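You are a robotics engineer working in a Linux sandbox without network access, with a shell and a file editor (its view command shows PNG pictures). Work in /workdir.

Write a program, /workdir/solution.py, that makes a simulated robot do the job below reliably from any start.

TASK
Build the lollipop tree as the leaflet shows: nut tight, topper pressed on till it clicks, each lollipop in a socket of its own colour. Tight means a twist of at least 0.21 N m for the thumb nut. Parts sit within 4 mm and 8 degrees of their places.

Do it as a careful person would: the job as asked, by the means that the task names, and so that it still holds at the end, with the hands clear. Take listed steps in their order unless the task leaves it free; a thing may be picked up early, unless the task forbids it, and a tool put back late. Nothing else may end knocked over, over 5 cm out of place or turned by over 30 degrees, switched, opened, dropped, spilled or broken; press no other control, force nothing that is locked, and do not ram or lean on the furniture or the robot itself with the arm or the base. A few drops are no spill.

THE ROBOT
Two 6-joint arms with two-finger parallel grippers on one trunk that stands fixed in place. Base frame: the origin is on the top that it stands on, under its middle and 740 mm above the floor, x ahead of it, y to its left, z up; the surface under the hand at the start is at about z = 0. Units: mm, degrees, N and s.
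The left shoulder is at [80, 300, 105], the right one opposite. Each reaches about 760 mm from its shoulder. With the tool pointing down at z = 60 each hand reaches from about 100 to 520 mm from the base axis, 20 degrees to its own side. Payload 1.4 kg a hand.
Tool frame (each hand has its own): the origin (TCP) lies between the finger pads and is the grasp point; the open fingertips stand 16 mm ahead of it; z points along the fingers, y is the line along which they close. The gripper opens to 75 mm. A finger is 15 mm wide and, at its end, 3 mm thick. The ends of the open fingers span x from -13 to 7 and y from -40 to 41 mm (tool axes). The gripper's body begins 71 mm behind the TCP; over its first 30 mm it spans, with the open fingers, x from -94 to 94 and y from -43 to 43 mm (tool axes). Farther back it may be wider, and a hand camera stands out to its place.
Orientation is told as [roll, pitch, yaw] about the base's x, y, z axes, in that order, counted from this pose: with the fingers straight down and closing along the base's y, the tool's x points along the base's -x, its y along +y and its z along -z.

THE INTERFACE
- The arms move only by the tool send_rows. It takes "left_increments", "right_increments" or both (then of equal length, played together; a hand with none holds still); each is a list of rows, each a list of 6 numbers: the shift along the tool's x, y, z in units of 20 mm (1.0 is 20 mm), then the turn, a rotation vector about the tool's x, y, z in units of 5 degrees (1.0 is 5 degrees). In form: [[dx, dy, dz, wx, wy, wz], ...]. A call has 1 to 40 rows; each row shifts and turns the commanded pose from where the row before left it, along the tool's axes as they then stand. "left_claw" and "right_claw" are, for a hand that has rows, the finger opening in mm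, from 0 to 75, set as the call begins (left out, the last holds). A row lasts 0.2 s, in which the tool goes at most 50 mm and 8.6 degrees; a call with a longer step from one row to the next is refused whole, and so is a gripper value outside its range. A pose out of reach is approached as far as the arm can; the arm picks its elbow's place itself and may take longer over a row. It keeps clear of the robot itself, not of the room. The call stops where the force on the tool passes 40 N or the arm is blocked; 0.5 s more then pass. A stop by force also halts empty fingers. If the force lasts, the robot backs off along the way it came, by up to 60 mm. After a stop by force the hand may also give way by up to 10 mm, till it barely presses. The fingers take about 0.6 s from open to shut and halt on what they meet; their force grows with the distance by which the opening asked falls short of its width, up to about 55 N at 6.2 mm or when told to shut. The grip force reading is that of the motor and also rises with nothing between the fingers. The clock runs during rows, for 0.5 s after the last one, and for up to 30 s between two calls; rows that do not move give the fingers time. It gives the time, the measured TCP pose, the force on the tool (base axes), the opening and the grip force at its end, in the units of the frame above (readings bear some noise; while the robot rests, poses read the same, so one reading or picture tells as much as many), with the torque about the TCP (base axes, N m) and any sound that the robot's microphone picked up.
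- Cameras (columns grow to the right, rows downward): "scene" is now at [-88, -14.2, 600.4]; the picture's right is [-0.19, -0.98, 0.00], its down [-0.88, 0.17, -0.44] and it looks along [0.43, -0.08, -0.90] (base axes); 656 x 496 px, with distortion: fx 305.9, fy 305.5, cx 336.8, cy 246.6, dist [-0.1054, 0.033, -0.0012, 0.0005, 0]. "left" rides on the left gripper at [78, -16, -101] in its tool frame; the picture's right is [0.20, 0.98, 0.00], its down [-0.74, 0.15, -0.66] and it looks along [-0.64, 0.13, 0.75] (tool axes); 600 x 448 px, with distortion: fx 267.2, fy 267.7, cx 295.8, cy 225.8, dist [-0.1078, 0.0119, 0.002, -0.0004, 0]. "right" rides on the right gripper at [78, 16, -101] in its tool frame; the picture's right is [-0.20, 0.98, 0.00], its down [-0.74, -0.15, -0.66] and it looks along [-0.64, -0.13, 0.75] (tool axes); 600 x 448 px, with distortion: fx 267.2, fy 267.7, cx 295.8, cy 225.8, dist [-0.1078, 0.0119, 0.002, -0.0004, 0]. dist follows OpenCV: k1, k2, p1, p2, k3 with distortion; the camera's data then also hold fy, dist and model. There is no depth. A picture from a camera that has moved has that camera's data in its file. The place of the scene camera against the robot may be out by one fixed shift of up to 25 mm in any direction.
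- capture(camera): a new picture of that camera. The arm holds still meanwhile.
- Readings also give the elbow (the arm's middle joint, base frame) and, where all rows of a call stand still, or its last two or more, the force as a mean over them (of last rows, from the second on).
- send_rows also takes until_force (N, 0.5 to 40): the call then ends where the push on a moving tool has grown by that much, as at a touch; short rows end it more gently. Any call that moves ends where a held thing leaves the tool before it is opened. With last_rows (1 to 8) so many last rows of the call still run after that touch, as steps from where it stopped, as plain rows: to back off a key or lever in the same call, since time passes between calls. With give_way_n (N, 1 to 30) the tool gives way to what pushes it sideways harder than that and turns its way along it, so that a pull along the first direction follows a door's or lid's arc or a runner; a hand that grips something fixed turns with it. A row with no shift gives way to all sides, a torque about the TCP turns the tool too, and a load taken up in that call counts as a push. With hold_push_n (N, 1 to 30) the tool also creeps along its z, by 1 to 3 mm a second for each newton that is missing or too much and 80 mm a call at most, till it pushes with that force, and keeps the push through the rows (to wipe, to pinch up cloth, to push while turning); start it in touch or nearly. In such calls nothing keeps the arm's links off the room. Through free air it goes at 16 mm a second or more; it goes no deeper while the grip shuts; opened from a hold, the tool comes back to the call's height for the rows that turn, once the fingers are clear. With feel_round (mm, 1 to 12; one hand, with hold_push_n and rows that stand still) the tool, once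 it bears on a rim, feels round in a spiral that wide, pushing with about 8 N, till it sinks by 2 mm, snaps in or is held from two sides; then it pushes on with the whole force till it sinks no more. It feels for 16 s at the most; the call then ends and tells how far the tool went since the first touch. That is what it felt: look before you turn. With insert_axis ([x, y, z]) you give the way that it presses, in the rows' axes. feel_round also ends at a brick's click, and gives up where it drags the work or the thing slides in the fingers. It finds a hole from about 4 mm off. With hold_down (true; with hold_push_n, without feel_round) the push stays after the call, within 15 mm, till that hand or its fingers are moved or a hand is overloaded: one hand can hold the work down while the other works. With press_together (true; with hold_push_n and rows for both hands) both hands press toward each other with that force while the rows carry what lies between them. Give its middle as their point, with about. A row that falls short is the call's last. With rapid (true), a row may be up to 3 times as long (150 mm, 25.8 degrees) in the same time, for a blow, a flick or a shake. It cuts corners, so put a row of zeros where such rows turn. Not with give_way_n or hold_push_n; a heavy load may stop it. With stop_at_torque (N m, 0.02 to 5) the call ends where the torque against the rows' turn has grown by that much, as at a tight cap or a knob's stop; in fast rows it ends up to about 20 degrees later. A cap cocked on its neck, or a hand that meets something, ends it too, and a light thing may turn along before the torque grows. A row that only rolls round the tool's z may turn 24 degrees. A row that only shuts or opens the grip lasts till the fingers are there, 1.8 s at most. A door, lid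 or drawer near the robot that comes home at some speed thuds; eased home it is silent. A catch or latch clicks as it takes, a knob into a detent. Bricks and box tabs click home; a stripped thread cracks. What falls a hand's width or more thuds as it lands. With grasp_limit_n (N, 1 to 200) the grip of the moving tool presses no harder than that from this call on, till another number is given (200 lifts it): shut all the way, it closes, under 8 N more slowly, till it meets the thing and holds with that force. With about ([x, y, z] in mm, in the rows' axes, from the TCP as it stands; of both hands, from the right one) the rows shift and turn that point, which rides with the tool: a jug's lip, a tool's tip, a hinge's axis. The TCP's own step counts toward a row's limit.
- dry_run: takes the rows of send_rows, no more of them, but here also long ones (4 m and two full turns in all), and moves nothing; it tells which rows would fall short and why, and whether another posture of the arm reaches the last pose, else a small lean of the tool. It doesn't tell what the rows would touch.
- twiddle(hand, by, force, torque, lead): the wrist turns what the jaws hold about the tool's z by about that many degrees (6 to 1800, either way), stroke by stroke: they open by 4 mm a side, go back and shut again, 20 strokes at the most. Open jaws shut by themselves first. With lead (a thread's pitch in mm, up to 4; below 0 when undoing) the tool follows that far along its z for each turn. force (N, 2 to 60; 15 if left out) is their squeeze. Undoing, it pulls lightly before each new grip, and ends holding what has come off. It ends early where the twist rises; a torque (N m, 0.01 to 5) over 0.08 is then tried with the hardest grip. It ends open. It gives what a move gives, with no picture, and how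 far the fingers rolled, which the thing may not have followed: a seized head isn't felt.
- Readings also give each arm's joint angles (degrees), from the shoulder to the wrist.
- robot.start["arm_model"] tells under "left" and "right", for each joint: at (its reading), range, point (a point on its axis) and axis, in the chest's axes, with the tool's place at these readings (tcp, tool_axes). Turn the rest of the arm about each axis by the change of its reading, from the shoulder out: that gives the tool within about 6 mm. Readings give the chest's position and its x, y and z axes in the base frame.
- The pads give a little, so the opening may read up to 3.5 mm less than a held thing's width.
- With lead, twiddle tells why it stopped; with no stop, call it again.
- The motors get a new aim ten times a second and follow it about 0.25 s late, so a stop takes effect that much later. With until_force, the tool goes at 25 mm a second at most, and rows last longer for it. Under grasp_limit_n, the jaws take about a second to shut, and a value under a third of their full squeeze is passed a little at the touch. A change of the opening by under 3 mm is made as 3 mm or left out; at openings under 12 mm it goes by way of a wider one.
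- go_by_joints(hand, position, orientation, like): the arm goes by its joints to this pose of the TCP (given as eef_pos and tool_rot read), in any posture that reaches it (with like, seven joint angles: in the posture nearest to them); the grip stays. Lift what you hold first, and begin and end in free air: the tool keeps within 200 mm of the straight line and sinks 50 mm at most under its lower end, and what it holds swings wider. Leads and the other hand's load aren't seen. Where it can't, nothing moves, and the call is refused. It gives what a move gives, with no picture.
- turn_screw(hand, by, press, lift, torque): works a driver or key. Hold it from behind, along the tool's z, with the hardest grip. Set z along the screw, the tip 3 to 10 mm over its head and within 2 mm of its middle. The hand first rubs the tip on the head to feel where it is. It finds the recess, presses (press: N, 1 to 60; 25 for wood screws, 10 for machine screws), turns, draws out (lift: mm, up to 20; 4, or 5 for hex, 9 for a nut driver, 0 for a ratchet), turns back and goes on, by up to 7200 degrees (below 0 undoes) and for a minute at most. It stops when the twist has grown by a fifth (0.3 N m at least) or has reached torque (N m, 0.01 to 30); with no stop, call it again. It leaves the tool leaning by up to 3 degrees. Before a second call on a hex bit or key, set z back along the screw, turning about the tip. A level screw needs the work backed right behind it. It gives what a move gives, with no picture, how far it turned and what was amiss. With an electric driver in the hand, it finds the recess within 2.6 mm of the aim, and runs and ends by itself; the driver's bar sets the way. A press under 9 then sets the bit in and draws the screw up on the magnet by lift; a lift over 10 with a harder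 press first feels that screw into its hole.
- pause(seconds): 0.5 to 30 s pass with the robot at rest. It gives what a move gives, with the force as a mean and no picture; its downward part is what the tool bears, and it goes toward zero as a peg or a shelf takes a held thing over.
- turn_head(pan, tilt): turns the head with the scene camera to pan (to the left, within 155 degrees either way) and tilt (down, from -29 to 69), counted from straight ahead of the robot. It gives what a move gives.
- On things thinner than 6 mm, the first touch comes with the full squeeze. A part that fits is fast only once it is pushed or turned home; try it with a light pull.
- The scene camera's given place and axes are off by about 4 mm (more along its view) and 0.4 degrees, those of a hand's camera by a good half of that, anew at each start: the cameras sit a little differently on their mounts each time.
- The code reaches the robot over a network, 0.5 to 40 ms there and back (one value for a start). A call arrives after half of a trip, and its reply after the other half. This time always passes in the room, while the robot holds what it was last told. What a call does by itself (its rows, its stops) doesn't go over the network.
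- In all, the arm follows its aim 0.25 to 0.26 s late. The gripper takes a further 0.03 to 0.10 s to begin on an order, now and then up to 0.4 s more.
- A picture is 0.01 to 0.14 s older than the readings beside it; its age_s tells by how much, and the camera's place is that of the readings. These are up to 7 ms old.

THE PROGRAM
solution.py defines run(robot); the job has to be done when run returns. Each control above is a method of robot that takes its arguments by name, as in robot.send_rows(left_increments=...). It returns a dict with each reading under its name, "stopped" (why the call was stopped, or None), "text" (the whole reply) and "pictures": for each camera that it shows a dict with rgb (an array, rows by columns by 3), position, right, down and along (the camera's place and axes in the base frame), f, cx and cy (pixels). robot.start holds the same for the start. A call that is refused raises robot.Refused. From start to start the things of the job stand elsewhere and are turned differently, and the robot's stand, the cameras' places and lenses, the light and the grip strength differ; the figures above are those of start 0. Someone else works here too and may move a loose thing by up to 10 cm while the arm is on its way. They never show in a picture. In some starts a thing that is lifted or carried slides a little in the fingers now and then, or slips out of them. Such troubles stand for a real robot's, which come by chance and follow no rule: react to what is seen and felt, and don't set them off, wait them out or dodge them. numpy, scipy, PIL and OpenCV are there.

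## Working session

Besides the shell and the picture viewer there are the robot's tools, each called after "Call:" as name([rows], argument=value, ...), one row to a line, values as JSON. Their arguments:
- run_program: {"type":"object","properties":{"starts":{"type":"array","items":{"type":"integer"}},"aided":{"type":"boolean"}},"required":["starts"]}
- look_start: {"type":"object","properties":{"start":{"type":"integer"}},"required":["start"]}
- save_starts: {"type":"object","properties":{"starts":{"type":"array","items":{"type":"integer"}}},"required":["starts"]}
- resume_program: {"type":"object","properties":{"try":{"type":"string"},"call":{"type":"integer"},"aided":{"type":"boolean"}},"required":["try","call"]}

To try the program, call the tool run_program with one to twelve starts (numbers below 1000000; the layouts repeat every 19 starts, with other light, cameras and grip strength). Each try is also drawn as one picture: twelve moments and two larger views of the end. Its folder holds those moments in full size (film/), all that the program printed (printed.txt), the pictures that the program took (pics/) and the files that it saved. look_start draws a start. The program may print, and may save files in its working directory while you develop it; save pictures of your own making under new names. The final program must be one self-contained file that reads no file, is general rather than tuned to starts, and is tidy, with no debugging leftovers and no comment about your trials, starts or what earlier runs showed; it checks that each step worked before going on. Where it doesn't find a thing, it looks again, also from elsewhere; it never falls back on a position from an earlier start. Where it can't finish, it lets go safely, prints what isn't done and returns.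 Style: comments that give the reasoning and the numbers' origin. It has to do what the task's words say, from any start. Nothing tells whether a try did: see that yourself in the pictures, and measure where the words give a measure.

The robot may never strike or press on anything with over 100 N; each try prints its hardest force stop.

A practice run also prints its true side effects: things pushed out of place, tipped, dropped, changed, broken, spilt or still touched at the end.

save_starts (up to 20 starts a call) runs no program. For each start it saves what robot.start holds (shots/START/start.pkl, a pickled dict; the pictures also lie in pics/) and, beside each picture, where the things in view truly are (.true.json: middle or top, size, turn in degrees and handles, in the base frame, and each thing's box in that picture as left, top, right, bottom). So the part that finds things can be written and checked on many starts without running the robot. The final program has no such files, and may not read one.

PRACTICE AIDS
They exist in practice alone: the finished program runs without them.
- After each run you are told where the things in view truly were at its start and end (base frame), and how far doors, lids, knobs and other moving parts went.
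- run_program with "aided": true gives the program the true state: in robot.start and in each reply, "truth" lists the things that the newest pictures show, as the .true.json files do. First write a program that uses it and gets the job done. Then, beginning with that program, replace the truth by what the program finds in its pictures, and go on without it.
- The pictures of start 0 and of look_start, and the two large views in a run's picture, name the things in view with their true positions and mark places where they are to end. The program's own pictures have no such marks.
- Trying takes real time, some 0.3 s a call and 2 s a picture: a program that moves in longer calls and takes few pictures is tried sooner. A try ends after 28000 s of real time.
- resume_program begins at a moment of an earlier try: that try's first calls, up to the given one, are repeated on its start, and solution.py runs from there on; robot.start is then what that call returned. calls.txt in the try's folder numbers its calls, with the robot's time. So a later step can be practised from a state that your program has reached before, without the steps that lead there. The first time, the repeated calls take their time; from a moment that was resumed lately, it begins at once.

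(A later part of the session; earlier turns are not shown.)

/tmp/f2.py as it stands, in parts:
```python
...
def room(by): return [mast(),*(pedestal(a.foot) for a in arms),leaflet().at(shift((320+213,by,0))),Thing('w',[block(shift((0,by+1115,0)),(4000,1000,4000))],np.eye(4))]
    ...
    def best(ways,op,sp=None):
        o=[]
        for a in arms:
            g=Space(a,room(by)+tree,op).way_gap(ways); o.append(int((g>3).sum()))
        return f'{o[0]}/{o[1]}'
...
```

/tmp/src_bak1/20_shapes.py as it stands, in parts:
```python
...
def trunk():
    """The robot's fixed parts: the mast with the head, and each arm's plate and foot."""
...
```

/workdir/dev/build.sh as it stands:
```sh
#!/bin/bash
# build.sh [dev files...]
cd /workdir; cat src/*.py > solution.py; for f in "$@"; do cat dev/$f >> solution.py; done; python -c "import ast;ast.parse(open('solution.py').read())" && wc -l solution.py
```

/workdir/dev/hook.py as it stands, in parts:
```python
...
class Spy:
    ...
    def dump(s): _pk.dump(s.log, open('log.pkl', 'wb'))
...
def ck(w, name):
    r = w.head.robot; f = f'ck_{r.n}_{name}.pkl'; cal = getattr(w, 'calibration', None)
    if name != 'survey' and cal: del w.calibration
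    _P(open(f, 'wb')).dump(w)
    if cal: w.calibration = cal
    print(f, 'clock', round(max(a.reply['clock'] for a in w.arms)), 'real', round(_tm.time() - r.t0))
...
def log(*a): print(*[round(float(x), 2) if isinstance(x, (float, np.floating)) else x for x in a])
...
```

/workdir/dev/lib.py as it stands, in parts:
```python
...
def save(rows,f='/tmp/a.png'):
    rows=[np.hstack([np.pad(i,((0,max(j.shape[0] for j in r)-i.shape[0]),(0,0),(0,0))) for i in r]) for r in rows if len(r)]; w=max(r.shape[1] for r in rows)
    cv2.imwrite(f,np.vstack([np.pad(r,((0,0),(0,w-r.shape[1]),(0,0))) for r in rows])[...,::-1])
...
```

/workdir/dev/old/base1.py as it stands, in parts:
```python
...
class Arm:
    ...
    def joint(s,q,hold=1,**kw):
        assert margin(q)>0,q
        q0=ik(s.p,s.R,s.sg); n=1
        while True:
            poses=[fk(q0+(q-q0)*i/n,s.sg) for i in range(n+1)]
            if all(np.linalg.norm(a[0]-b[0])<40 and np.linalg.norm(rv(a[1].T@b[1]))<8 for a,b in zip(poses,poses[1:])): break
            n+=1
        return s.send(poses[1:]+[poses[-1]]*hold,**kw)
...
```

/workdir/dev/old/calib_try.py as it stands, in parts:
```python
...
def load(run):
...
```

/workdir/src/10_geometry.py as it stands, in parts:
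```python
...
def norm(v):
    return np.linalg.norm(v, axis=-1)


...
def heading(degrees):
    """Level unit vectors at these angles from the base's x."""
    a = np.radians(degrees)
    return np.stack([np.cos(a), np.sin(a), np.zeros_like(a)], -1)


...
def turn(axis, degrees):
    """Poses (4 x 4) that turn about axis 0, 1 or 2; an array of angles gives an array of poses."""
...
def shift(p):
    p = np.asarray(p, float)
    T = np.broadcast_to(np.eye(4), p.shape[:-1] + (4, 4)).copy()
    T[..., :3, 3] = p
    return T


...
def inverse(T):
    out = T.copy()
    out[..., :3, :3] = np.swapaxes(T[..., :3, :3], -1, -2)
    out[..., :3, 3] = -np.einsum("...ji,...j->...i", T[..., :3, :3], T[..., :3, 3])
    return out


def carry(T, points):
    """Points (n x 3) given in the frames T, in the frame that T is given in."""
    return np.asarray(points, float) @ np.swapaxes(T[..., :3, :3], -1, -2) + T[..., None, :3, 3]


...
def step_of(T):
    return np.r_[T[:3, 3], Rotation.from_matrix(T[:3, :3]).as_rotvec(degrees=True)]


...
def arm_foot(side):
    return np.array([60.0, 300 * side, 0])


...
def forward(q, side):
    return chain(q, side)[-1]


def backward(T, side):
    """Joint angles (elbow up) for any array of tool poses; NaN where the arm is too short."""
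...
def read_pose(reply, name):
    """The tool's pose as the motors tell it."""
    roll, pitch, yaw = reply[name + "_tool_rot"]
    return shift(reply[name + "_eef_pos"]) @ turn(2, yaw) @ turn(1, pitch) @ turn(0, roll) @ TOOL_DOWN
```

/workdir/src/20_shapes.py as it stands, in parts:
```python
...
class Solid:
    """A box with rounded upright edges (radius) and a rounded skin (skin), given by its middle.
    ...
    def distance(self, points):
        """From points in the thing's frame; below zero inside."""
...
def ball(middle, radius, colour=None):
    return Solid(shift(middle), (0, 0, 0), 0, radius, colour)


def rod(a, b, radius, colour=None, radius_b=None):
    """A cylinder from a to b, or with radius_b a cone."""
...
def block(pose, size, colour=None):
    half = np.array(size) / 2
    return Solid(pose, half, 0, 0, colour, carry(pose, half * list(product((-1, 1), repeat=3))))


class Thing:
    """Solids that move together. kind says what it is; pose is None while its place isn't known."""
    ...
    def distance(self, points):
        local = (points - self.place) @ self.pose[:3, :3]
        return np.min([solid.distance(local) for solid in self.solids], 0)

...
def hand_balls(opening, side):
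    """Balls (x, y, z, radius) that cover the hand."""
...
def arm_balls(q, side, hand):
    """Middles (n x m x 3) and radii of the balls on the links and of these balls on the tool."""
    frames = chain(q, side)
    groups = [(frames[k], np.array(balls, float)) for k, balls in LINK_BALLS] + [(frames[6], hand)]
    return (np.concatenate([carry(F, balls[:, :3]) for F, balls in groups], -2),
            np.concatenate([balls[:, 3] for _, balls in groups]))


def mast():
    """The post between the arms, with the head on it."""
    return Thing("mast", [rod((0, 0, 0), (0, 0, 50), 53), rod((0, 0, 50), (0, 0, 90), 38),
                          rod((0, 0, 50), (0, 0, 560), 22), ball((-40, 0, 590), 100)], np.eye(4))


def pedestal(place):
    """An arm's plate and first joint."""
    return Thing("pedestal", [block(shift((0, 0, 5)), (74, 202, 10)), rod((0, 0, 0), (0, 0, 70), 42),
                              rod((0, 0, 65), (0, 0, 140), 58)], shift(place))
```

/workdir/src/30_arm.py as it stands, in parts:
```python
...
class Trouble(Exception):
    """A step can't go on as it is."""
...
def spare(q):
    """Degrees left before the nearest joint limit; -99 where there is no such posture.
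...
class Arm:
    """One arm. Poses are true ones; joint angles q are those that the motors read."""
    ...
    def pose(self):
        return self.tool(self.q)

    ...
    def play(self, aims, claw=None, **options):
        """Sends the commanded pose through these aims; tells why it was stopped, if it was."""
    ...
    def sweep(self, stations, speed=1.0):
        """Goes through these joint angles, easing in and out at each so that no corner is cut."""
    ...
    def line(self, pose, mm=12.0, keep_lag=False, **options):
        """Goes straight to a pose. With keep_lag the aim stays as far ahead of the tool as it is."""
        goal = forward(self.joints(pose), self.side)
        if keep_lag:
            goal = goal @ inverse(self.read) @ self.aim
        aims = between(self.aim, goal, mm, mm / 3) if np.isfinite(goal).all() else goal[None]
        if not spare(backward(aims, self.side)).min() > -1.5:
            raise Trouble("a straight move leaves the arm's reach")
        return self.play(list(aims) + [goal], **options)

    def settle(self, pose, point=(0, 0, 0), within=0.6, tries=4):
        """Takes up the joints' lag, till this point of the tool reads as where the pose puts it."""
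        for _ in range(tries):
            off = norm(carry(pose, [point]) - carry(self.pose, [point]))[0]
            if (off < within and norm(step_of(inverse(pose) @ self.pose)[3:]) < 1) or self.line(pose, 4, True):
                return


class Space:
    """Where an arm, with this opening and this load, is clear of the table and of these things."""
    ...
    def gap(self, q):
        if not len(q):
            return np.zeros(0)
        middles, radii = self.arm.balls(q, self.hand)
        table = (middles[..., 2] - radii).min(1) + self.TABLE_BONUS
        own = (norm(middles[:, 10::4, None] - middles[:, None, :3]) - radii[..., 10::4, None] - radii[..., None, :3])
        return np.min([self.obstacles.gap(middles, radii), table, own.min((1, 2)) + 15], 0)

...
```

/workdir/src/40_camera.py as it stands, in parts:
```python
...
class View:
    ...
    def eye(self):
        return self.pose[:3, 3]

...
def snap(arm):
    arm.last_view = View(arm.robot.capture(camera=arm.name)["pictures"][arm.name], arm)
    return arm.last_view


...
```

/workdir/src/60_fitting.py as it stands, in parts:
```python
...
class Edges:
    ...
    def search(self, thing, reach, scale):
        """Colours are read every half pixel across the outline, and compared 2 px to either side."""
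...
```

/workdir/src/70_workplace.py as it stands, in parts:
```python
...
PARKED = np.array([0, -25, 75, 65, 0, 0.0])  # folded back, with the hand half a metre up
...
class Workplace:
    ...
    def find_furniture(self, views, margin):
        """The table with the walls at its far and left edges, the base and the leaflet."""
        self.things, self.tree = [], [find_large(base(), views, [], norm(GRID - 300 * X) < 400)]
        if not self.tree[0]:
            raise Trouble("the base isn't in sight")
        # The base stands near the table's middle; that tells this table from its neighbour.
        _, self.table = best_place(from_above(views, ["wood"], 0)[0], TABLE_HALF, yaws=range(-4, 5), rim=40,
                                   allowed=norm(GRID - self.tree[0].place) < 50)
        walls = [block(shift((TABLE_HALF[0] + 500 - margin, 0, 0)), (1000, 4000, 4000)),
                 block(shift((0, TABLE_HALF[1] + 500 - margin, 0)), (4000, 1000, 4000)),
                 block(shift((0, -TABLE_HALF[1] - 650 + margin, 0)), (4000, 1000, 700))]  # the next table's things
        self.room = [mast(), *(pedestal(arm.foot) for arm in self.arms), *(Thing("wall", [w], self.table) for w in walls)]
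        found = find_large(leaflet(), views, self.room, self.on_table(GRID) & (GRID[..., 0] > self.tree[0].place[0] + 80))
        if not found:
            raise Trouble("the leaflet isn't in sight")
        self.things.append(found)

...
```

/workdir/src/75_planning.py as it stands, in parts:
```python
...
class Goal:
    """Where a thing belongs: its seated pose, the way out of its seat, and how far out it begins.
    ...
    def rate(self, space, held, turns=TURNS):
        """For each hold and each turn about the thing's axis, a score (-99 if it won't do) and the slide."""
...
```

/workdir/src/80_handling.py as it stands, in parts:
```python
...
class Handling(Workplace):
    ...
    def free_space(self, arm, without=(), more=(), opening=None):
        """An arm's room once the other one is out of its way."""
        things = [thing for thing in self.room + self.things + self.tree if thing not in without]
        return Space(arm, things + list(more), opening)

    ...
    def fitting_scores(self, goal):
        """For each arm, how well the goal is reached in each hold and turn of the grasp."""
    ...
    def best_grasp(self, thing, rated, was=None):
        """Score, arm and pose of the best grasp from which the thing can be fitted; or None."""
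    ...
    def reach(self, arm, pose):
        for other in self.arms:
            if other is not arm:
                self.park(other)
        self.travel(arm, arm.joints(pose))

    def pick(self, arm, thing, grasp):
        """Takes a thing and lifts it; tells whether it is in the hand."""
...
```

View /workdir/runs/008_start1/film.png

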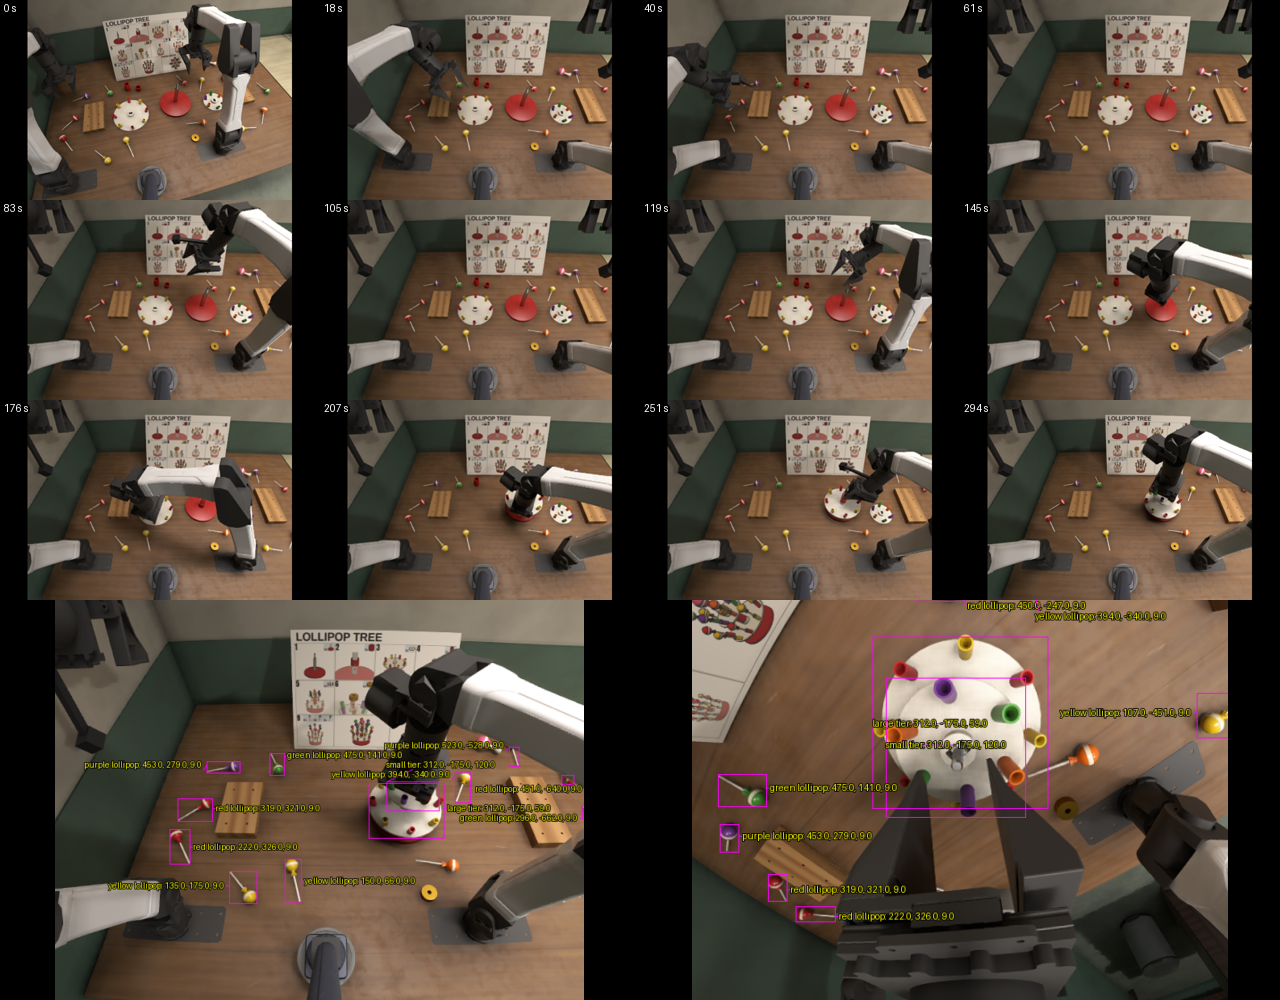

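```bash
cd /workdir; sed -i 's/^HEIGHTS = .*/HEIGHTS = {"base": 22, "short sleeve": 22, "large tier": 15.5, "long sleeve": 45.5, "small tier": 15.5, "nut": 13}/' src/50_parts.py
cat > dev/e3.py <<'E'
def experiment(robot, w):
    b = w.tree[0]; t = next(t for t in w.things if t.kind == 'nut')
    goal = Goal(t, b.pose @ shift(120.5 * Z), Z, 36)
    rated = w.fitting_scores(goal); rated = [np.where((np.arange(7) == 1)[:, None], r, -99) for r in rated]
    _, arm, grasp = w.best_grasp(t, rated)
    if not w.pick(arm, t, grasp): return
    sc, sl = goal.rate(w.free_space(arm, opening=42), arm.load.pose[None]); log(sc[0].round().astype(int).tolist())
    ok = sc[0] > 12; k = next(k for k in range(36) if ok[k] and not ok[(k + 1) % 36]); n = next(n for n in range(36) if not ok[k - n]) - 1
    G = lambda a, z: b.pose @ shift(z * Z) @ turn(2, 10 * k - a) @ inverse(arm.load.pose); pt = arm.load.place
    def st(): return step_of(inverse(b.pose) @ arm.pose @ arm.load.pose)[:3], arm.force, np.array(arm.reply[arm.name + '_wrist_torque']) * 10
    w.reach(arm, G(0, 159)); arm.settle(G(0, 155), pt); snap(arm); w.nut = (arm, k, n); ck(w, 'hover')
    for z in (152, 150, 148, 146, 144):
        s = arm.line(G(0, z), 2, z == 152, until_force=15); log(z, s, *st())
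        if st()[0][2] > z + 4: break
    log(arm.reply['text'][:300]); snap(arm); ck(w, 'touch')
E
echo 008_start1/ck_178_small.pkl > dev/resume.txt; dev/build.sh hook.py e3.py; tail -1 runs/008_start1/calls.txt
```

```text
1696 solution.py
178 293.7 s capture
```

Call:
resume_program(try="008_start1", call=178, aided=true)

```text
start 1: the program ran to its end; ended at 319 s after 20 calls; force stops 0; side effects: none; picture: runs/009_start1/film.png
truly, at the start (base frame, mm): short sleeve middle [444.0, -15.0, 11.0], turned 132.0 degrees; long sleeve middle [458.0, 39.0, 23.0], turned 174.0 degrees; large tier middle [302.0, 40.0, 15.0], turned -90.0 degrees; small tier middle [279.0, -363.0, 15.0], turned -2.0 degrees; red lollipop middle [222.0, 326.0, 9.0], turned 124.0 degrees; yellow lollipop middle [107.0, -451.0, 9.0], turned 173.0 degrees; red lollipop middle [450.0, -247.0, 9.0], turned -73.0 degrees; yellow lollipop middle [150.0, 66.0, 9.0], turned 105.0 degrees; red lollipop middle [451.0, -640.0, 9.0], turned -72.0 degrees; yellow lollipop middle [394.0, -340.0, 9.0], turned 62.0 degrees; red lollipop middle [319.0, 321.0, 9.0], turned 34.0 degrees; yellow lollipop middle [135.0, 175.0, 9.0], turned -46.0 degrees; green lollipop middle [296.0, -662.0, 9.0], turned -81.0 degrees; purple lollipop middle [453.0, 279.0, 9.0], turned 6.0 degrees; orange lollipop middle [144.0, -558.0, 9.0], turned 52.0 degrees; green lollipop middle [475.0, 141.0, 9.0], turned -67.0 degrees
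truly, at the end (base frame, mm): large tier middle [312.0, -175.0, 59.0], turned -91.0 degrees; small tier middle [312.0, -175.0, 120.0], turned -91.0 degrees; red lollipop middle [222.0, 326.0, 9.0], turned 124.0 degrees; yellow lollipop middle [107.0, -451.0, 9.0], turned 173.0 degrees; red lollipop middle [450.0, -247.0, 9.0], turned -73.0 degrees; yellow lollipop middle [150.0, 66.0, 9.0], turned 105.0 degrees; red lollipop middle [451.0, -640.0, 9.0], turned -72.0 degrees; yellow lollipop middle [394.0, -340.0, 9.0], turned 62.0 degrees; red lollipop middle [319.0, 321.0, 9.0], turned 34.0 degrees; yellow lollipop middle [135.0, 175.0, 9.0], turned -46.0 degrees; purple lollipop middle [453.0, 279.0, 9.0], turned 6.0 degrees; orange lollipop middle [144.0, -558.0, 9.0], turned 52.0 degrees; green lollipop middle [475.0, 141.0, 9.0], turned -67.0 degrees; purple lollipop middle [523.0, -528.0, 9.0], turned 89.0 degrees; orange lollipop middle [188.0, -236.0, 9.0], turned -14.0 degrees; thumb nut middle [123.0, -206.0, 7.0], turned 41.0 degrees
seen nut 1.0 [ 1.1 -0.8  0.1]
shut 0.0 37.5 [-18.3   1.4 -46.7  -0.5  -0.1  -0.2] [-1.  -0.3 -0.7]
held 0.98 [ 0.  -0.9 -8.4 -0.2 -0.7  0.7] [0.4 0.2 1.  1.4 1.8 2.7] 0.0
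[-99, -99, -99, -99, -99, -99, -99, -99, -99, -99, -99, -99, 16, 20, 20, 20, 20, 20, 20, 16, -99, -99, -99, -99, -99, -99, -99, -99, -99, -99, -99, -99, -99, -99, -99, -99]
ck_192_hover.pkl clock 314 real 28
152 None [  1.    0.5 151.8] [-0.2 -0.2 -0.7] [0.4 0.  0.5]
150 None [ -0.    1.  148.4] [0.6 0.4 0.2] [-0.3  0.2  0. ]
148 None [  0.2   0.7 146.7] [1.5 0.6 0.7] [ 0.1 -0.3  0.2]
146 None [ -0.    1.6 144.2] [0.4 0.  0.5] [-0.2  0.2  0.1]
144 None [  0.4   1.4 141.6] [1.  0.8 0.6] [0.1 0.1 0. ]
clock: 319.0
left_eef_pos: [317.1, 299.1, 407.5]
left_tool_rot: [-0.5, -65.0, 0.5]
left_wrist_force: [-0.1, 0.3, 0.5]
left_wrist_torque: [-0.01, 0.0, 0.0]
left_opening: 74.9
left_grip_force: 0.2
left_joint angles: [0.2, -24.8, 0.0, 74.6, 65.2, 90.1, 0.3]
left_elbow: [-30.9, 300.1, 344.9]
right_eef_p
ck_198_touch.pkl clock 319 real 36
```

```bash
cd /workdir; cat > dev/calls.py <<'E'
import pickle,sys,numpy as np
np.set_printoptions(linewidth=200,suppress=True,precision=1)
L=pickle.load(open(f'/workdir/runs/{sys.argv[1]}/log.pkl','rb')); a,b=int(sys.argv[2]),int(sys.argv[3])
for i,(n,kw,r) in list(enumerate(L))[a:b]:
    if n!='send_rows': print(i,n,{k:v for k,v in kw.items()}); continue
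    h='left' if 'left_increments' in kw else 'right'; o={k:v for k,v in kw.items() if 'incr' not in k}
    extra=[l for l in r['text'].split('\n') if not l.startswith(('left_','right_','clock','chest','head'))]
    print(i,h[0],len(kw[h+'_increments']),o,r['clock'],np.array(r[h+'_eef_pos']),np.array(r[h+'_wrist_force']),r[h+'_opening'],r['stopped'],' '.join(extra)[:int(sys.argv[4]) if len(sys.argv)>4 else 200])
E
python dev/calls.py 009_start1 1 11 400
```

```text
1 r 2 {'right_claw': 45.8} 294.9 [ 311.1 -178.   177.1] [-0.9  1.2  0.1] 45.8 None right joints allow a turn about the tool's z of: [240.0, -10.0]
2 r 14 {} 298.3 [ 125.3 -211.4   82.2] [1.9 0.5 1.7] 45.8 None right joints allow a turn about the tool's z of: [80.0, 0.0]
3 capture {'camera': 'right'}
4 r 6 {} 299.2 [ 125.1 -212.4   72.7] [-0.9  0.2  0. ] 45.8 None right hand out of reach, approached as far as the arm can: row 2 (row 2: the arm would meet the robot's body; short by 11.0 mm and 0.0 degrees) right joints allow a turn about the tool's z of: [70.0, 0.0]
5 r 14 {} 300.0 [ 125.5 -211.5   72.5] [-0.1  0.6  1.6] 45.8 None right hand out of reach, approached as far as the arm can: row 1 (row 1: the arm would meet the robot's body; short by 3.0 mm and 0.0 degrees) right joints allow a turn about the tool's z of: [70.0, 0.0]
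6 r 14 {} 300.7 [ 125.5 -211.6   72.5] [-0.2 -0.4  0.6] 45.8 None right hand out of reach, approached as far as the arm can: row 1 (row 1: the arm would meet the robot's body; short by 4.0 mm and 0.0 degrees) right joints allow a turn about the tool's z of: [70.0, 0.0]
7 r 14 {} 301.4 [ 125.5 -211.6   72.5] [ 0.  -0.3 -0.4] 45.8 None right hand out of reach, approached as far as the arm can: row 1 (row 1: the arm would meet the robot's body; short by 4.0 mm and 0.0 degrees) right joints allow a turn about the tool's z of: [70.0, 0.0]
8 r 14 {} 302.1 [ 125.5 -211.6   72.5] [-0.5  0.2  0.1] 45.8 None right hand out of reach, approached as far as the arm can: row 1 (row 1: the arm would meet the robot's body; short by 4.0 mm and 0.0 degrees) right joints allow a turn about the tool's z of: [70.0, 0.0]
9 r 2 {'right_claw': 0.0} 303.4 [ 124.5 -212.7   71.3] [-1.  -0.3 -0.7] 0.0 None right joints allow a turn about the tool's z of: [70.0, 0.0]
10 r 3 {} 304.6 [ 125.5 -212.8   81.4] [-1.8  0.5 -1.1] 0.0 None right joints allow a turn about the tool's z of: [80.0, 0.0]
```

```bash
cd /workdir; cat > dev/e4.py <<'E'
def experiment(robot, w):
    arm = Arm(robot, 'right'); arm.sweep([arm.q - [0, 25, 0, 0, 0, 0], PARKED]); o = Arm(robot, 'left'); o.sweep([o.q - [0, 25, 0, 0, 0, 0], PARKED])
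    rng = np.random.default_rng(1); out = []; arm.doubt = 0
    sp = Space(arm, [mast(), pedestal(arm.foot), pedestal(o.foot)])
    while len(out) < 260:
        c = [arm.foot, arm.foot, np.zeros(3), o.foot][len(out) % 4 if len(out) < 240 else 0]
        d = heading(np.array(rng.uniform(-140, 140))); z = rng.choice([15, 15, 15, 80, 160])
        R = turn(2, rng.uniform(0, 360)) @ turn(1, 180 + rng.uniform(-35, 35) * (1 if z < 50 else 1.8))
        P = shift(c + d * np.linspace(250, 70, 31)[:, None] + Z * z) @ R
        q = backward(P, -1); ok = spare(q) > 2; g = np.full(31, -99.); g[ok] = sp.gap(q[ok]) if ok.any() else 0
        far = Space(arm, [mast(), pedestal(arm.foot), pedestal(o.foot)]); far.TABLE_BONUS = 99; g[ok] = far.gap(q[ok])
        if not ok.any() or g[ok].min() > 5: continue
        i = np.argmax(ok)
        if g[i] < 24: continue
        j = i + np.argmax(~np.r_[ok[i:], False])
        if g[i:j].min() > 5: continue
        a = backward(arm.aim, -1); aims = np.concatenate([forward(a + (q[i] - a) * np.linspace(0, 1, 10)[1:-1, None], -1), P[i:j]])
        steps = inverse(np.concatenate([arm.aim[None], aims[:-1]])) @ aims
        try: r = robot.dry_run(right_increments=[(step_of(s) / [20, 20, 20, 5, 5, 5]).tolist() for s in steps])
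        except robot.Refused as e: continue
        out.append((q[i:j], r['text']))
    _pk.dump(out, open('dry.pkl', 'wb')); print(out[0][1][:400]); print(out[2][1][:400])
E
rm dev/resume.txt; dev/build.sh hook.py e4.py
```

```text
1703 solution.py
```

Call:
run_program(starts=[0], aided=true)

```text
start 0: the program ran to its end; ended at 16 s after 262 calls; force stops 0; side effects: none; picture: runs/010_start0/film.png
truly, at the start (base frame, mm): short sleeve middle [485.0, 202.0, 11.0], turned -13.0 degrees; long sleeve middle [312.0, 422.0, 23.0], turned -7.0 degrees; large tier middle [325.0, 115.0, 15.0], turned -89.0 degrees; small tier middle [324.0, -253.0, 15.0], turned 13.0 degrees; red lollipop middle [141.0, -32.0, 9.0], turned 76.0 degrees; yellow lollipop middle [273.0, -493.0, 9.0], turned 78.0 degrees; red lollipop middle [259.0, -555.0, 9.0], turned 91.0 degrees; yellow lollipop middle [348.0, 326.0, 51.0], turned 108.0 degrees; red lollipop middle [180.0, -387.0, 9.0], turned 151.0 degrees; yellow lollipop middle [453.0, -32.0, 9.0], turned -5.0 degrees; red lollipop middle [167.0, 216.0, 9.0], turned -56.0 degrees; yellow lollipop middle [495.0, 290.0, 9.0], turned 19.0 degrees; green lollipop middle [130.0, -134.0, 9.0], turned -158.0 degrees; purple lollipop middle [82.0, 62.0, 9.0], turned 15.0 degrees; orange lollipop middle [112.0, -498.0, 9.0], turned -120.0 degrees; green lollipop middle [424.0, 395.0, 9.0], turned -146.0 degrees
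truly, at the end (base frame, mm): short sleeve middle [485.0, 202.0, 11.0], turned -13.0 degrees; long sleeve middle [312.0, 422.0, 23.0], turned -7.0 degrees; large tier middle [325.0, 115.0, 15.0], turned -89.0 degrees; small tier middle [324.0, -253.0, 15.0], turned 13.0 degrees; red lollipop middle [141.0, -32.0, 9.0], turned 76.0 degrees; yellow lollipop middle [273.0, -493.0, 9.0], turned 78.0 degrees; red lollipop middle [259.0, -555.0, 9.0], turned 91.0 degrees; yellow lollipop middle [348.0, 326.0, 51.0], turned 108.0 degrees; red lollipop middle [180.0, -387.0, 9.0], turned 151.0 degrees; yellow lollipop middle [453.0, -32.0, 9.0], turned -5.0 degrees; red lollipop middle [167.0, 216.0, 9.0], turned -56.0 degrees; yellow lollipop middle [495.0, 290.0, 9.0], turned 19.0 degrees; green lollipop middle [130.0, -134.0, 9.0], turned -158.0 degrees; purple lollipop middle [82.0, 62.0, 9.0], turned 15.0 degrees; green lollipop middle [424.0, 395.0, 9.0], turned -146.0 degrees; purple lollipop middle [447.0, -320.0, 9.0], turned -159.0 degrees
right hand would fall short: row 30, 31, 32 (row 30: the arm would meet the robot's body; short by 7.0 mm and 0.0 degrees; no clear posture reaches the last pose from here)
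every row is in reach
```

```bash
cd /workdir; cat > /tmp/v.py <<'E'
exec(open('/workdir/dev/lib.py').read())
import re,collections
out=pickle.load(open('/workdir/runs/010_start0/dry.pkl','rb')); why=collections.Counter(); D=[]
for q,t in out:
    m=re.search(r'\(row (\d+): ([^;]*); short by ([\d.]+) mm and ([\d.]+)',t); why[m and m[2]]+=1
    if not m: D.append((q,len(q),None)); continue
    r=int(m[1])-9
    if r>0 and 'body' in m[2]: D.append((q,r,float(m[3])))
    elif r<=0: why['early']+=1
print(why,len(D)); pickle.dump(D,open('/tmp/dry.pkl','wb'))
H=hand_balls(75,-1); names=['up']*3+['fore']*5+['wrist']*2+['fing']*(len(H)-19)+['body']*12+['motor']*3+['cam']*4; names=np.array(names)
obs={'mast':mast(),'own':pedestal(arm_foot(-1)),'other':pedestal(arm_foot(1))}
R=collections.defaultdict(list)
for q,r,s in D:
    m,rad=arm_balls(q[min(r,len(q)-1)],-1,H); best=min(((o.distance(m)-rad).min(),k,names[(o.distance(m)-rad).argmin()],m[(o.distance(m)-rad).argmin()][2]) for k,o in obs.items())
    R[best[1],best[2],s is not None].append((round(best[0]),round(best[3])))
for k in sorted(R): print(k,len(R[k]),sorted(R[k])[::max(1,len(R[k])//12)],max(R[k]))
E
python /tmp/v.py
```

```text
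Counter({"the arm would meet the robot's body": 220, 'the arm would meet the other arm': 25, 'early': 23, None: 15}) 212
('mast', np.str_('body'), False) 1 [(-7, 271)] (-7, 271)
('mast', np.str_('body'), True) 4 [(-23, 159), (-10, 86), (-7, 121), (-5, 124)] (-5, 124)
('mast', np.str_('cam'), False) 3 [(-30, 260), (-19, 195), (-1, 129)] (-1, 129)
('mast', np.str_('cam'), True) 8 [(-21, 128), (-13, 125), (-12, 81), (-9, 117), (-8, 117), (-5, 127), (-2, 70), (-1, 83)] (-1, 83)
('mast', np.str_('fing'), False) 5 [(-21, 252), (-14, 229), (-7, 6), (-5, 3), (-2, 4)] (-2, 4)
('mast', np.str_('fing'), True) 24 [(-32, 200), (-8, 80), (-8, 181), (-7, 87), (-6, 50), (-6, 82), (-5, 53), (-2, 24), (0, 48), (1, 53), (5, 101), (10, 223)] (14, 227)
('mast', np.str_('fore'), True) 7 [(-13, 336), (-8, 222), (-3, 265), (-2, 296), (-1, 304), (28, 322), (29, 314)] (29, 314)
('other', np.str_('cam'), False) 1 [(-18, 127)] (-18, 127)
('other', np.str_('cam'), True) 1 [(-13, 140)] (-13, 140)
('other', np.str_('fing'), False) 3 [(6, 147), (7, 148), (7, 148)] (7, 148)
('other', np.str_('fing'), True) 19 [(-2, 2), (-2, 88), (1, 76), (1, 112), (3, 8), (4, 8), (4, 110), (5, 112), (7, 12), (8, 116), (12, 85), (13, 96), (15, 19), (16, 95), (17, 12), (18, 12), (18, 102), (21, 75), (22, 14)] (22, 14)
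('own', np.str_('cam'), False) 1 [(-6, 140)] (-6, 140)
('own', np.str_('cam'), True) 39 [(-15, 131), (-10, 129), (-8, 139), (-6, 140), (-3, 104), (-2, 112), (0, 129), (2, 129), (8, 70), (9, 98), (9, 135), (11, 76), (18, 95)] (38, 63)
('own', np.str_('fing'), False) 1 [(3, 127)] (3, 127)
('own', np.str_('fing'), True) 95 [(-9, 65), (-5, 4), (-2, 65), (0, 6), (2, 70), (3, 74), (4, 128), (6, 17), (8, 76), (11, 65), (13, 76), (15, 79), (21, 81), (26, 17)] (30, 35)
```

```bash
cd /workdir; cat > /tmp/v.py <<'E'
exec(open('/workdir/dev/lib.py').read())
from scipy.optimize import least_squares as lsq
D=pickle.load(open('/tmp/dry.pkl','rb')); F=arm_foot(-1)
A=[];B=[];OK=[]
for q,r,s in D:
    T=forward(q,-1)
    if s is None: OK+=list(T[::2]); continue
    m,rad=arm_balls(q[r],-1,hand_balls(75,-1))
    if (mast().distance(m[:8])-rad[:8]).min()<30: continue
    A.append(T[r-1]); B.append(T[r]); OK+=list(T[:r-1][::4])
A,B,OK=map(np.array,(A,B,OK))
def gaps(T,p):
    S=p[:15].reshape(5,3); c=carry(T,np.c_[S[:,0],[0,0,0,0,16],S[:,1]]); G=[]
    for f in (F,arm_foot(1)):
        G.append(Solid(shift(f),(0,0,p[16]),p[15],0,None).distance(c)); G.append(Solid(shift(f),(p[17],p[18],p[19]),0,0,None).distance(c))
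    G.append(Solid(np.eye(4),(0,0,p[21]),p[20],0,None).distance(c)); G.append(Solid(np.eye(4),(0,0,600),p[22],0,None).distance(c))
    return np.array(G)-S[:,2]
def g(T,p): return gaps(T,p).min((0,2))
p0=np.array([0,-10,40, -30,-50,50, -44,-100,50, -44,-160,45, 76,-100,20, 45,140,37,101,10,50,60,20.])
def res(p): return np.r_[np.minimum(g(A,p),0),np.maximum(g(B,p),0),np.minimum(g(OK,p),0),(p-p0)*.05]
best=None; rng=np.random.default_rng(0)
for k in range(12):
    o=lsq(res,p0+rng.normal(size=len(p0))*10*(k>0),loss='soft_l1',f_scale=2)
    if best is None or o.cost<best.cost: best=o
p=best.x; print(best.cost,p[:15].reshape(5,3).round(),p[15:].round()); print(np.percentile(g(A,p),[0,2,10,50]),np.percentile(g(B,p),[50,90,98,100]),len(A))
G=gaps(B,p); import collections; print(collections.Counter([tuple(map(int,np.unravel_index(G[:,i].argmin(),(6,5)))) for i in range(len(B))]))
E
python /tmp/v.py
```

```text
1076.2543803332287 [[ -27.  -66.   92.]
 [ -24.  -55.   45.]
 [ -51. -104.   38.]
 [ -53.  -73.   95.]
 [  99. -101.   36.]] [ 32. 122.  19.  91.  22.  30.  26. -28.]
[-18.02 -13.84  -4.71   2.92] [-1.24  7.71 23.66 31.5 ] 172
Counter({(1, 0): 42, (0, 0): 40, (0, 4): 23, (1, 3): 19, (4, 0): 10, (3, 0): 9, (0, 3): 8, (5, 3): 5, (4, 3): 4, (2, 3): 3, (1, 4): 2, (5, 4): 2, (3, 3): 2, (4, 4): 2, (2, 0): 1})
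```

```bash
cd /workdir; cat > /tmp/v.py <<'E'
exec(open('/workdir/dev/lib.py').read())
D=pickle.load(open('/tmp/dry.pkl','rb')); F=arm_foot(-1); H=hand_balls(75,-1); names=np.array(['u']*3+['o']*5+['w']*2+['f']*(len(H)-19)+['b']*12+['m']*3+['c']*4)
im=np.full((700,1400,3),255,np.uint8); col={'f':(255,0,0),'c':(0,150,0),'b':(0,0,255)}
for q,r,s in D:
    if s is None: continue
    m,rad=arm_balls((q[r]+q[r-1])/2,-1,H)
    for f,o in ((F,0),(arm_foot(1),1)):
        P=pedestal(f); d=P.distance(m)-rad; k=d.argmin()
        if d[k]>45 or (mast().distance(m)-rad).min()<d[k]: continue
        p=m[k]-f; c=col.get(names[k],(0,0,0)); rr=norm(p[:2])-rad[k]
        cv2.putText(im,str(int(d[k])),(int(350-p[1]*2.4),int(400-p[0]*2.4)),0,.4,c); cv2.putText(im,str(int(d[k])),(int(700+rr*4.5),int(680-p[2]*3.5)),0,.4,c)
cv2.rectangle(im,(int(350-101*2.4),int(400-37*2.4)),(int(350+101*2.4),int(400+37*2.4)),(0,0,0)); cv2.circle(im,(350,400),int(58*2.4),(0,0,0)); cv2.circle(im,(350,400),int(42*2.4),(0,0,0))
cv2.rectangle(im,(700,680),(700+int(42*4.5),680-int(70*3.5)),(0,0,0)); cv2.rectangle(im,(700,680-int(65*3.5)),(700+int(58*4.5),680-int(140*3.5)),(0,0,0))
save([[im]])
L=pickle.load(open('/workdir/runs/009_start1/log.pkl','rb')); q=backward(read_pose(L[5][2],'right'),-1); H=hand_balls(46,-1); m,rad=arm_balls(q,-1,H); d=pedestal(F).distance(m)-rad; print(q,d.min(),d.argmin()-len(d),m[d.argmin()]-F, (mast().distance(m)-rad).min())
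E
python /tmp/v.py
```

```text
[  44.12  -33.3   139.07   81.8   -20.1  -108.34] 5.953721271666748 -22 [ 43.82  61.88 142.15] 147.11373737883608
```

View /tmp/a.png

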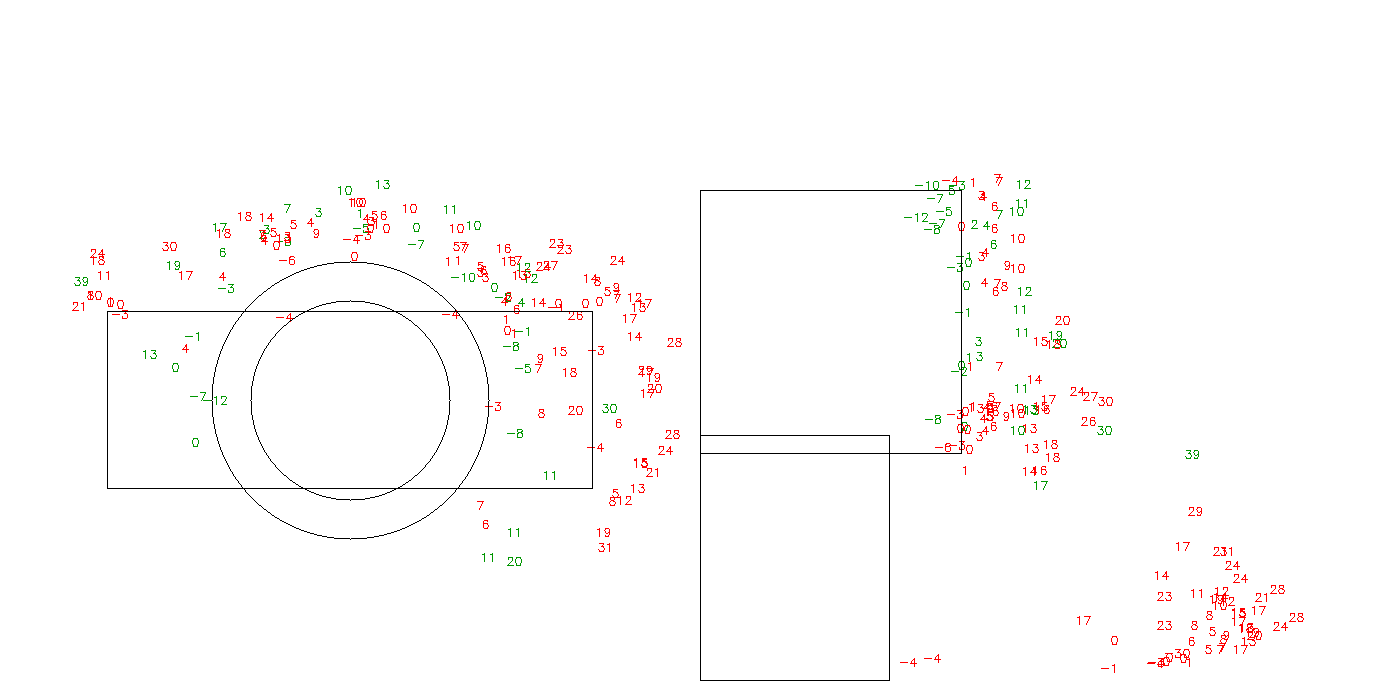

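```bash
cd /workdir; python - <<'E'
def sub(f,a,b):
    s=open(f).read(); assert a in s,(f,a); open(f,'w').write(s.replace(a,b,1))
s=open('src/20_shapes.py').read()
s=s[:s.index('def mast():')]+'''def trunk(feet, pad):
    """The mast with the head, and each arm's plate and first joint.

    The controller keeps the hands about 12 mm off their hulls; pad allows for that.
    """
    mast = [rod(0 * Z, 50 * Z, 53 + pad / 2), rod(50 * Z, 90 * Z, 38 + pad / 2), rod(50 * Z, 560 * Z, 22 + pad),
            ball((-40, 0, 590), 100)]
    pedestal = [block(np.eye(4), np.array([74, length, 2 * height]) + 2 * pad) for length, height in ((202, 10), (140, 35))]
    pedestal.append(rod(0 * Z, 140 * Z, 58 + pad))
    return [Thing("trunk", mast, np.eye(4))] + [Thing("trunk", pedestal, shift(foot)) for foot in feet]
'''
open('src/20_shapes.py','w').write(s)
sub('src/70_workplace.py','''        self.room = [mast(), *(pedestal(arm.foot) for arm in self.arms), *(Thing("wall", [w], self.table) for w in walls)]''','''        self.room = trunk([arm.foot for arm in self.arms], 12) + [Thing("wall", [wall], self.table) for wall in walls]''')
sub('src/30_arm.py','''        return self.play(list(aims) + [goal], **options)
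''','''        stopped = self.play(list(aims) + [goal], **options)
        if "out of reach" in self.reply["text"] and norm(self.pose[:3, 3] - pose[:3, 3]) > 4:
            raise Trouble("the arm can't get there")
        return stopped
''')
sub('dev/e3.py','''    b = w.tree[0];''','''    w.room = trunk([a.foot for a in w.arms], 12) + w.room[3:]
    b = w.tree[0];''')
sub('dev/e3.py','''np.where((np.arange(7) == 1)[:, None], r, -99)''','''np.where((np.arange(7) <= 2)[:, None], r, -99)''')
sub('dev/e3.py',"log(arm.reply['text'][:300]); ","")
E
echo 008_start1/ck_178_small.pkl > dev/resume.txt; dev/build.sh hook.py e3.py
```

```text
1700 solution.py
```

Call:
resume_program(try="008_start1", call=178)

```text
start 1: the program ran to its end; ended at 294 s after 0 calls; force stops 0; side effects: none; picture: runs/011_start1/film.png
truly, at the start (base frame, mm): short sleeve middle [444.0, -15.0, 11.0], turned 132.0 degrees; long sleeve middle [458.0, 39.0, 23.0], turned 174.0 degrees; large tier middle [302.0, 40.0, 15.0], turned -90.0 degrees; small tier middle [279.0, -363.0, 15.0], turned -2.0 degrees; red lollipop middle [222.0, 326.0, 9.0], turned 124.0 degrees; yellow lollipop middle [107.0, -451.0, 9.0], turned 173.0 degrees; red lollipop middle [450.0, -247.0, 9.0], turned -73.0 degrees; yellow lollipop middle [150.0, 66.0, 9.0], turned 105.0 degrees; red lollipop middle [451.0, -640.0, 9.0], turned -72.0 degrees; yellow lollipop middle [394.0, -340.0, 9.0], turned 62.0 degrees; red lollipop middle [319.0, 321.0, 9.0], turned 34.0 degrees; yellow lollipop middle [135.0, 175.0, 9.0], turned -46.0 degrees; green lollipop middle [296.0, -662.0, 9.0], turned -81.0 degrees; purple lollipop middle [453.0, 279.0, 9.0], turned 6.0 degrees; orange lollipop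 middle [144.0, -558.0, 9.0], turned 52.0 degrees; green lollipop middle [475.0, 141.0, 9.0], turned -67.0 degrees
truly, at the end (base frame, mm): large tier middle [312.0, -175.0, 59.0], turned -91.0 degrees; small tier middle [312.0, -175.0, 120.0], turned -91.0 degrees; red lollipop middle [222.0, 326.0, 9.0], turned 124.0 degrees; yellow lollipop middle [107.0, -451.0, 9.0], turned 173.0 degrees; red lollipop middle [450.0, -247.0, 9.0], turned -73.0 degrees; yellow lollipop middle [150.0, 66.0, 9.0], turned 105.0 degrees; red lollipop middle [451.0, -640.0, 9.0], turned -72.0 degrees; yellow lollipop middle [394.0, -340.0, 9.0], turned 62.0 degrees; red lollipop middle [319.0, 321.0, 9.0], turned 34.0 degrees; yellow lollipop middle [135.0, 175.0, 9.0], turned -46.0 degrees; green lollipop middle [296.0, -662.0, 9.0], turned -81.0 degrees; purple lollipop middle [453.0, 279.0, 9.0], turned 6.0 degrees; green lollipop middle [475.0, 141.0, 9.0], turned -67.0 degrees; purple lollipop middle [523.0, -528.0, 9.0], turned 89.0 degrees; orange lollipop middle [188.0, -236.0, 9.0], turned -14.0 degrees; thumb nut middle [123.0, -206.0, 7.0], turned 41.0 degrees
Traceback (most recent call last):
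  File "solution.py", line 1677, in run
    try: experiment(robot, _resume(robot))
         ~~~~~~~~~~^^^^^^^^^^^^^^^^^^^^^^^
  File "solution.py", line 1690, in experiment
    _, arm, grasp = w.best_grasp(t, rated)
    ^^^^^^^^^^^^^
TypeError: cannot unpack non-iterable NoneType object
```

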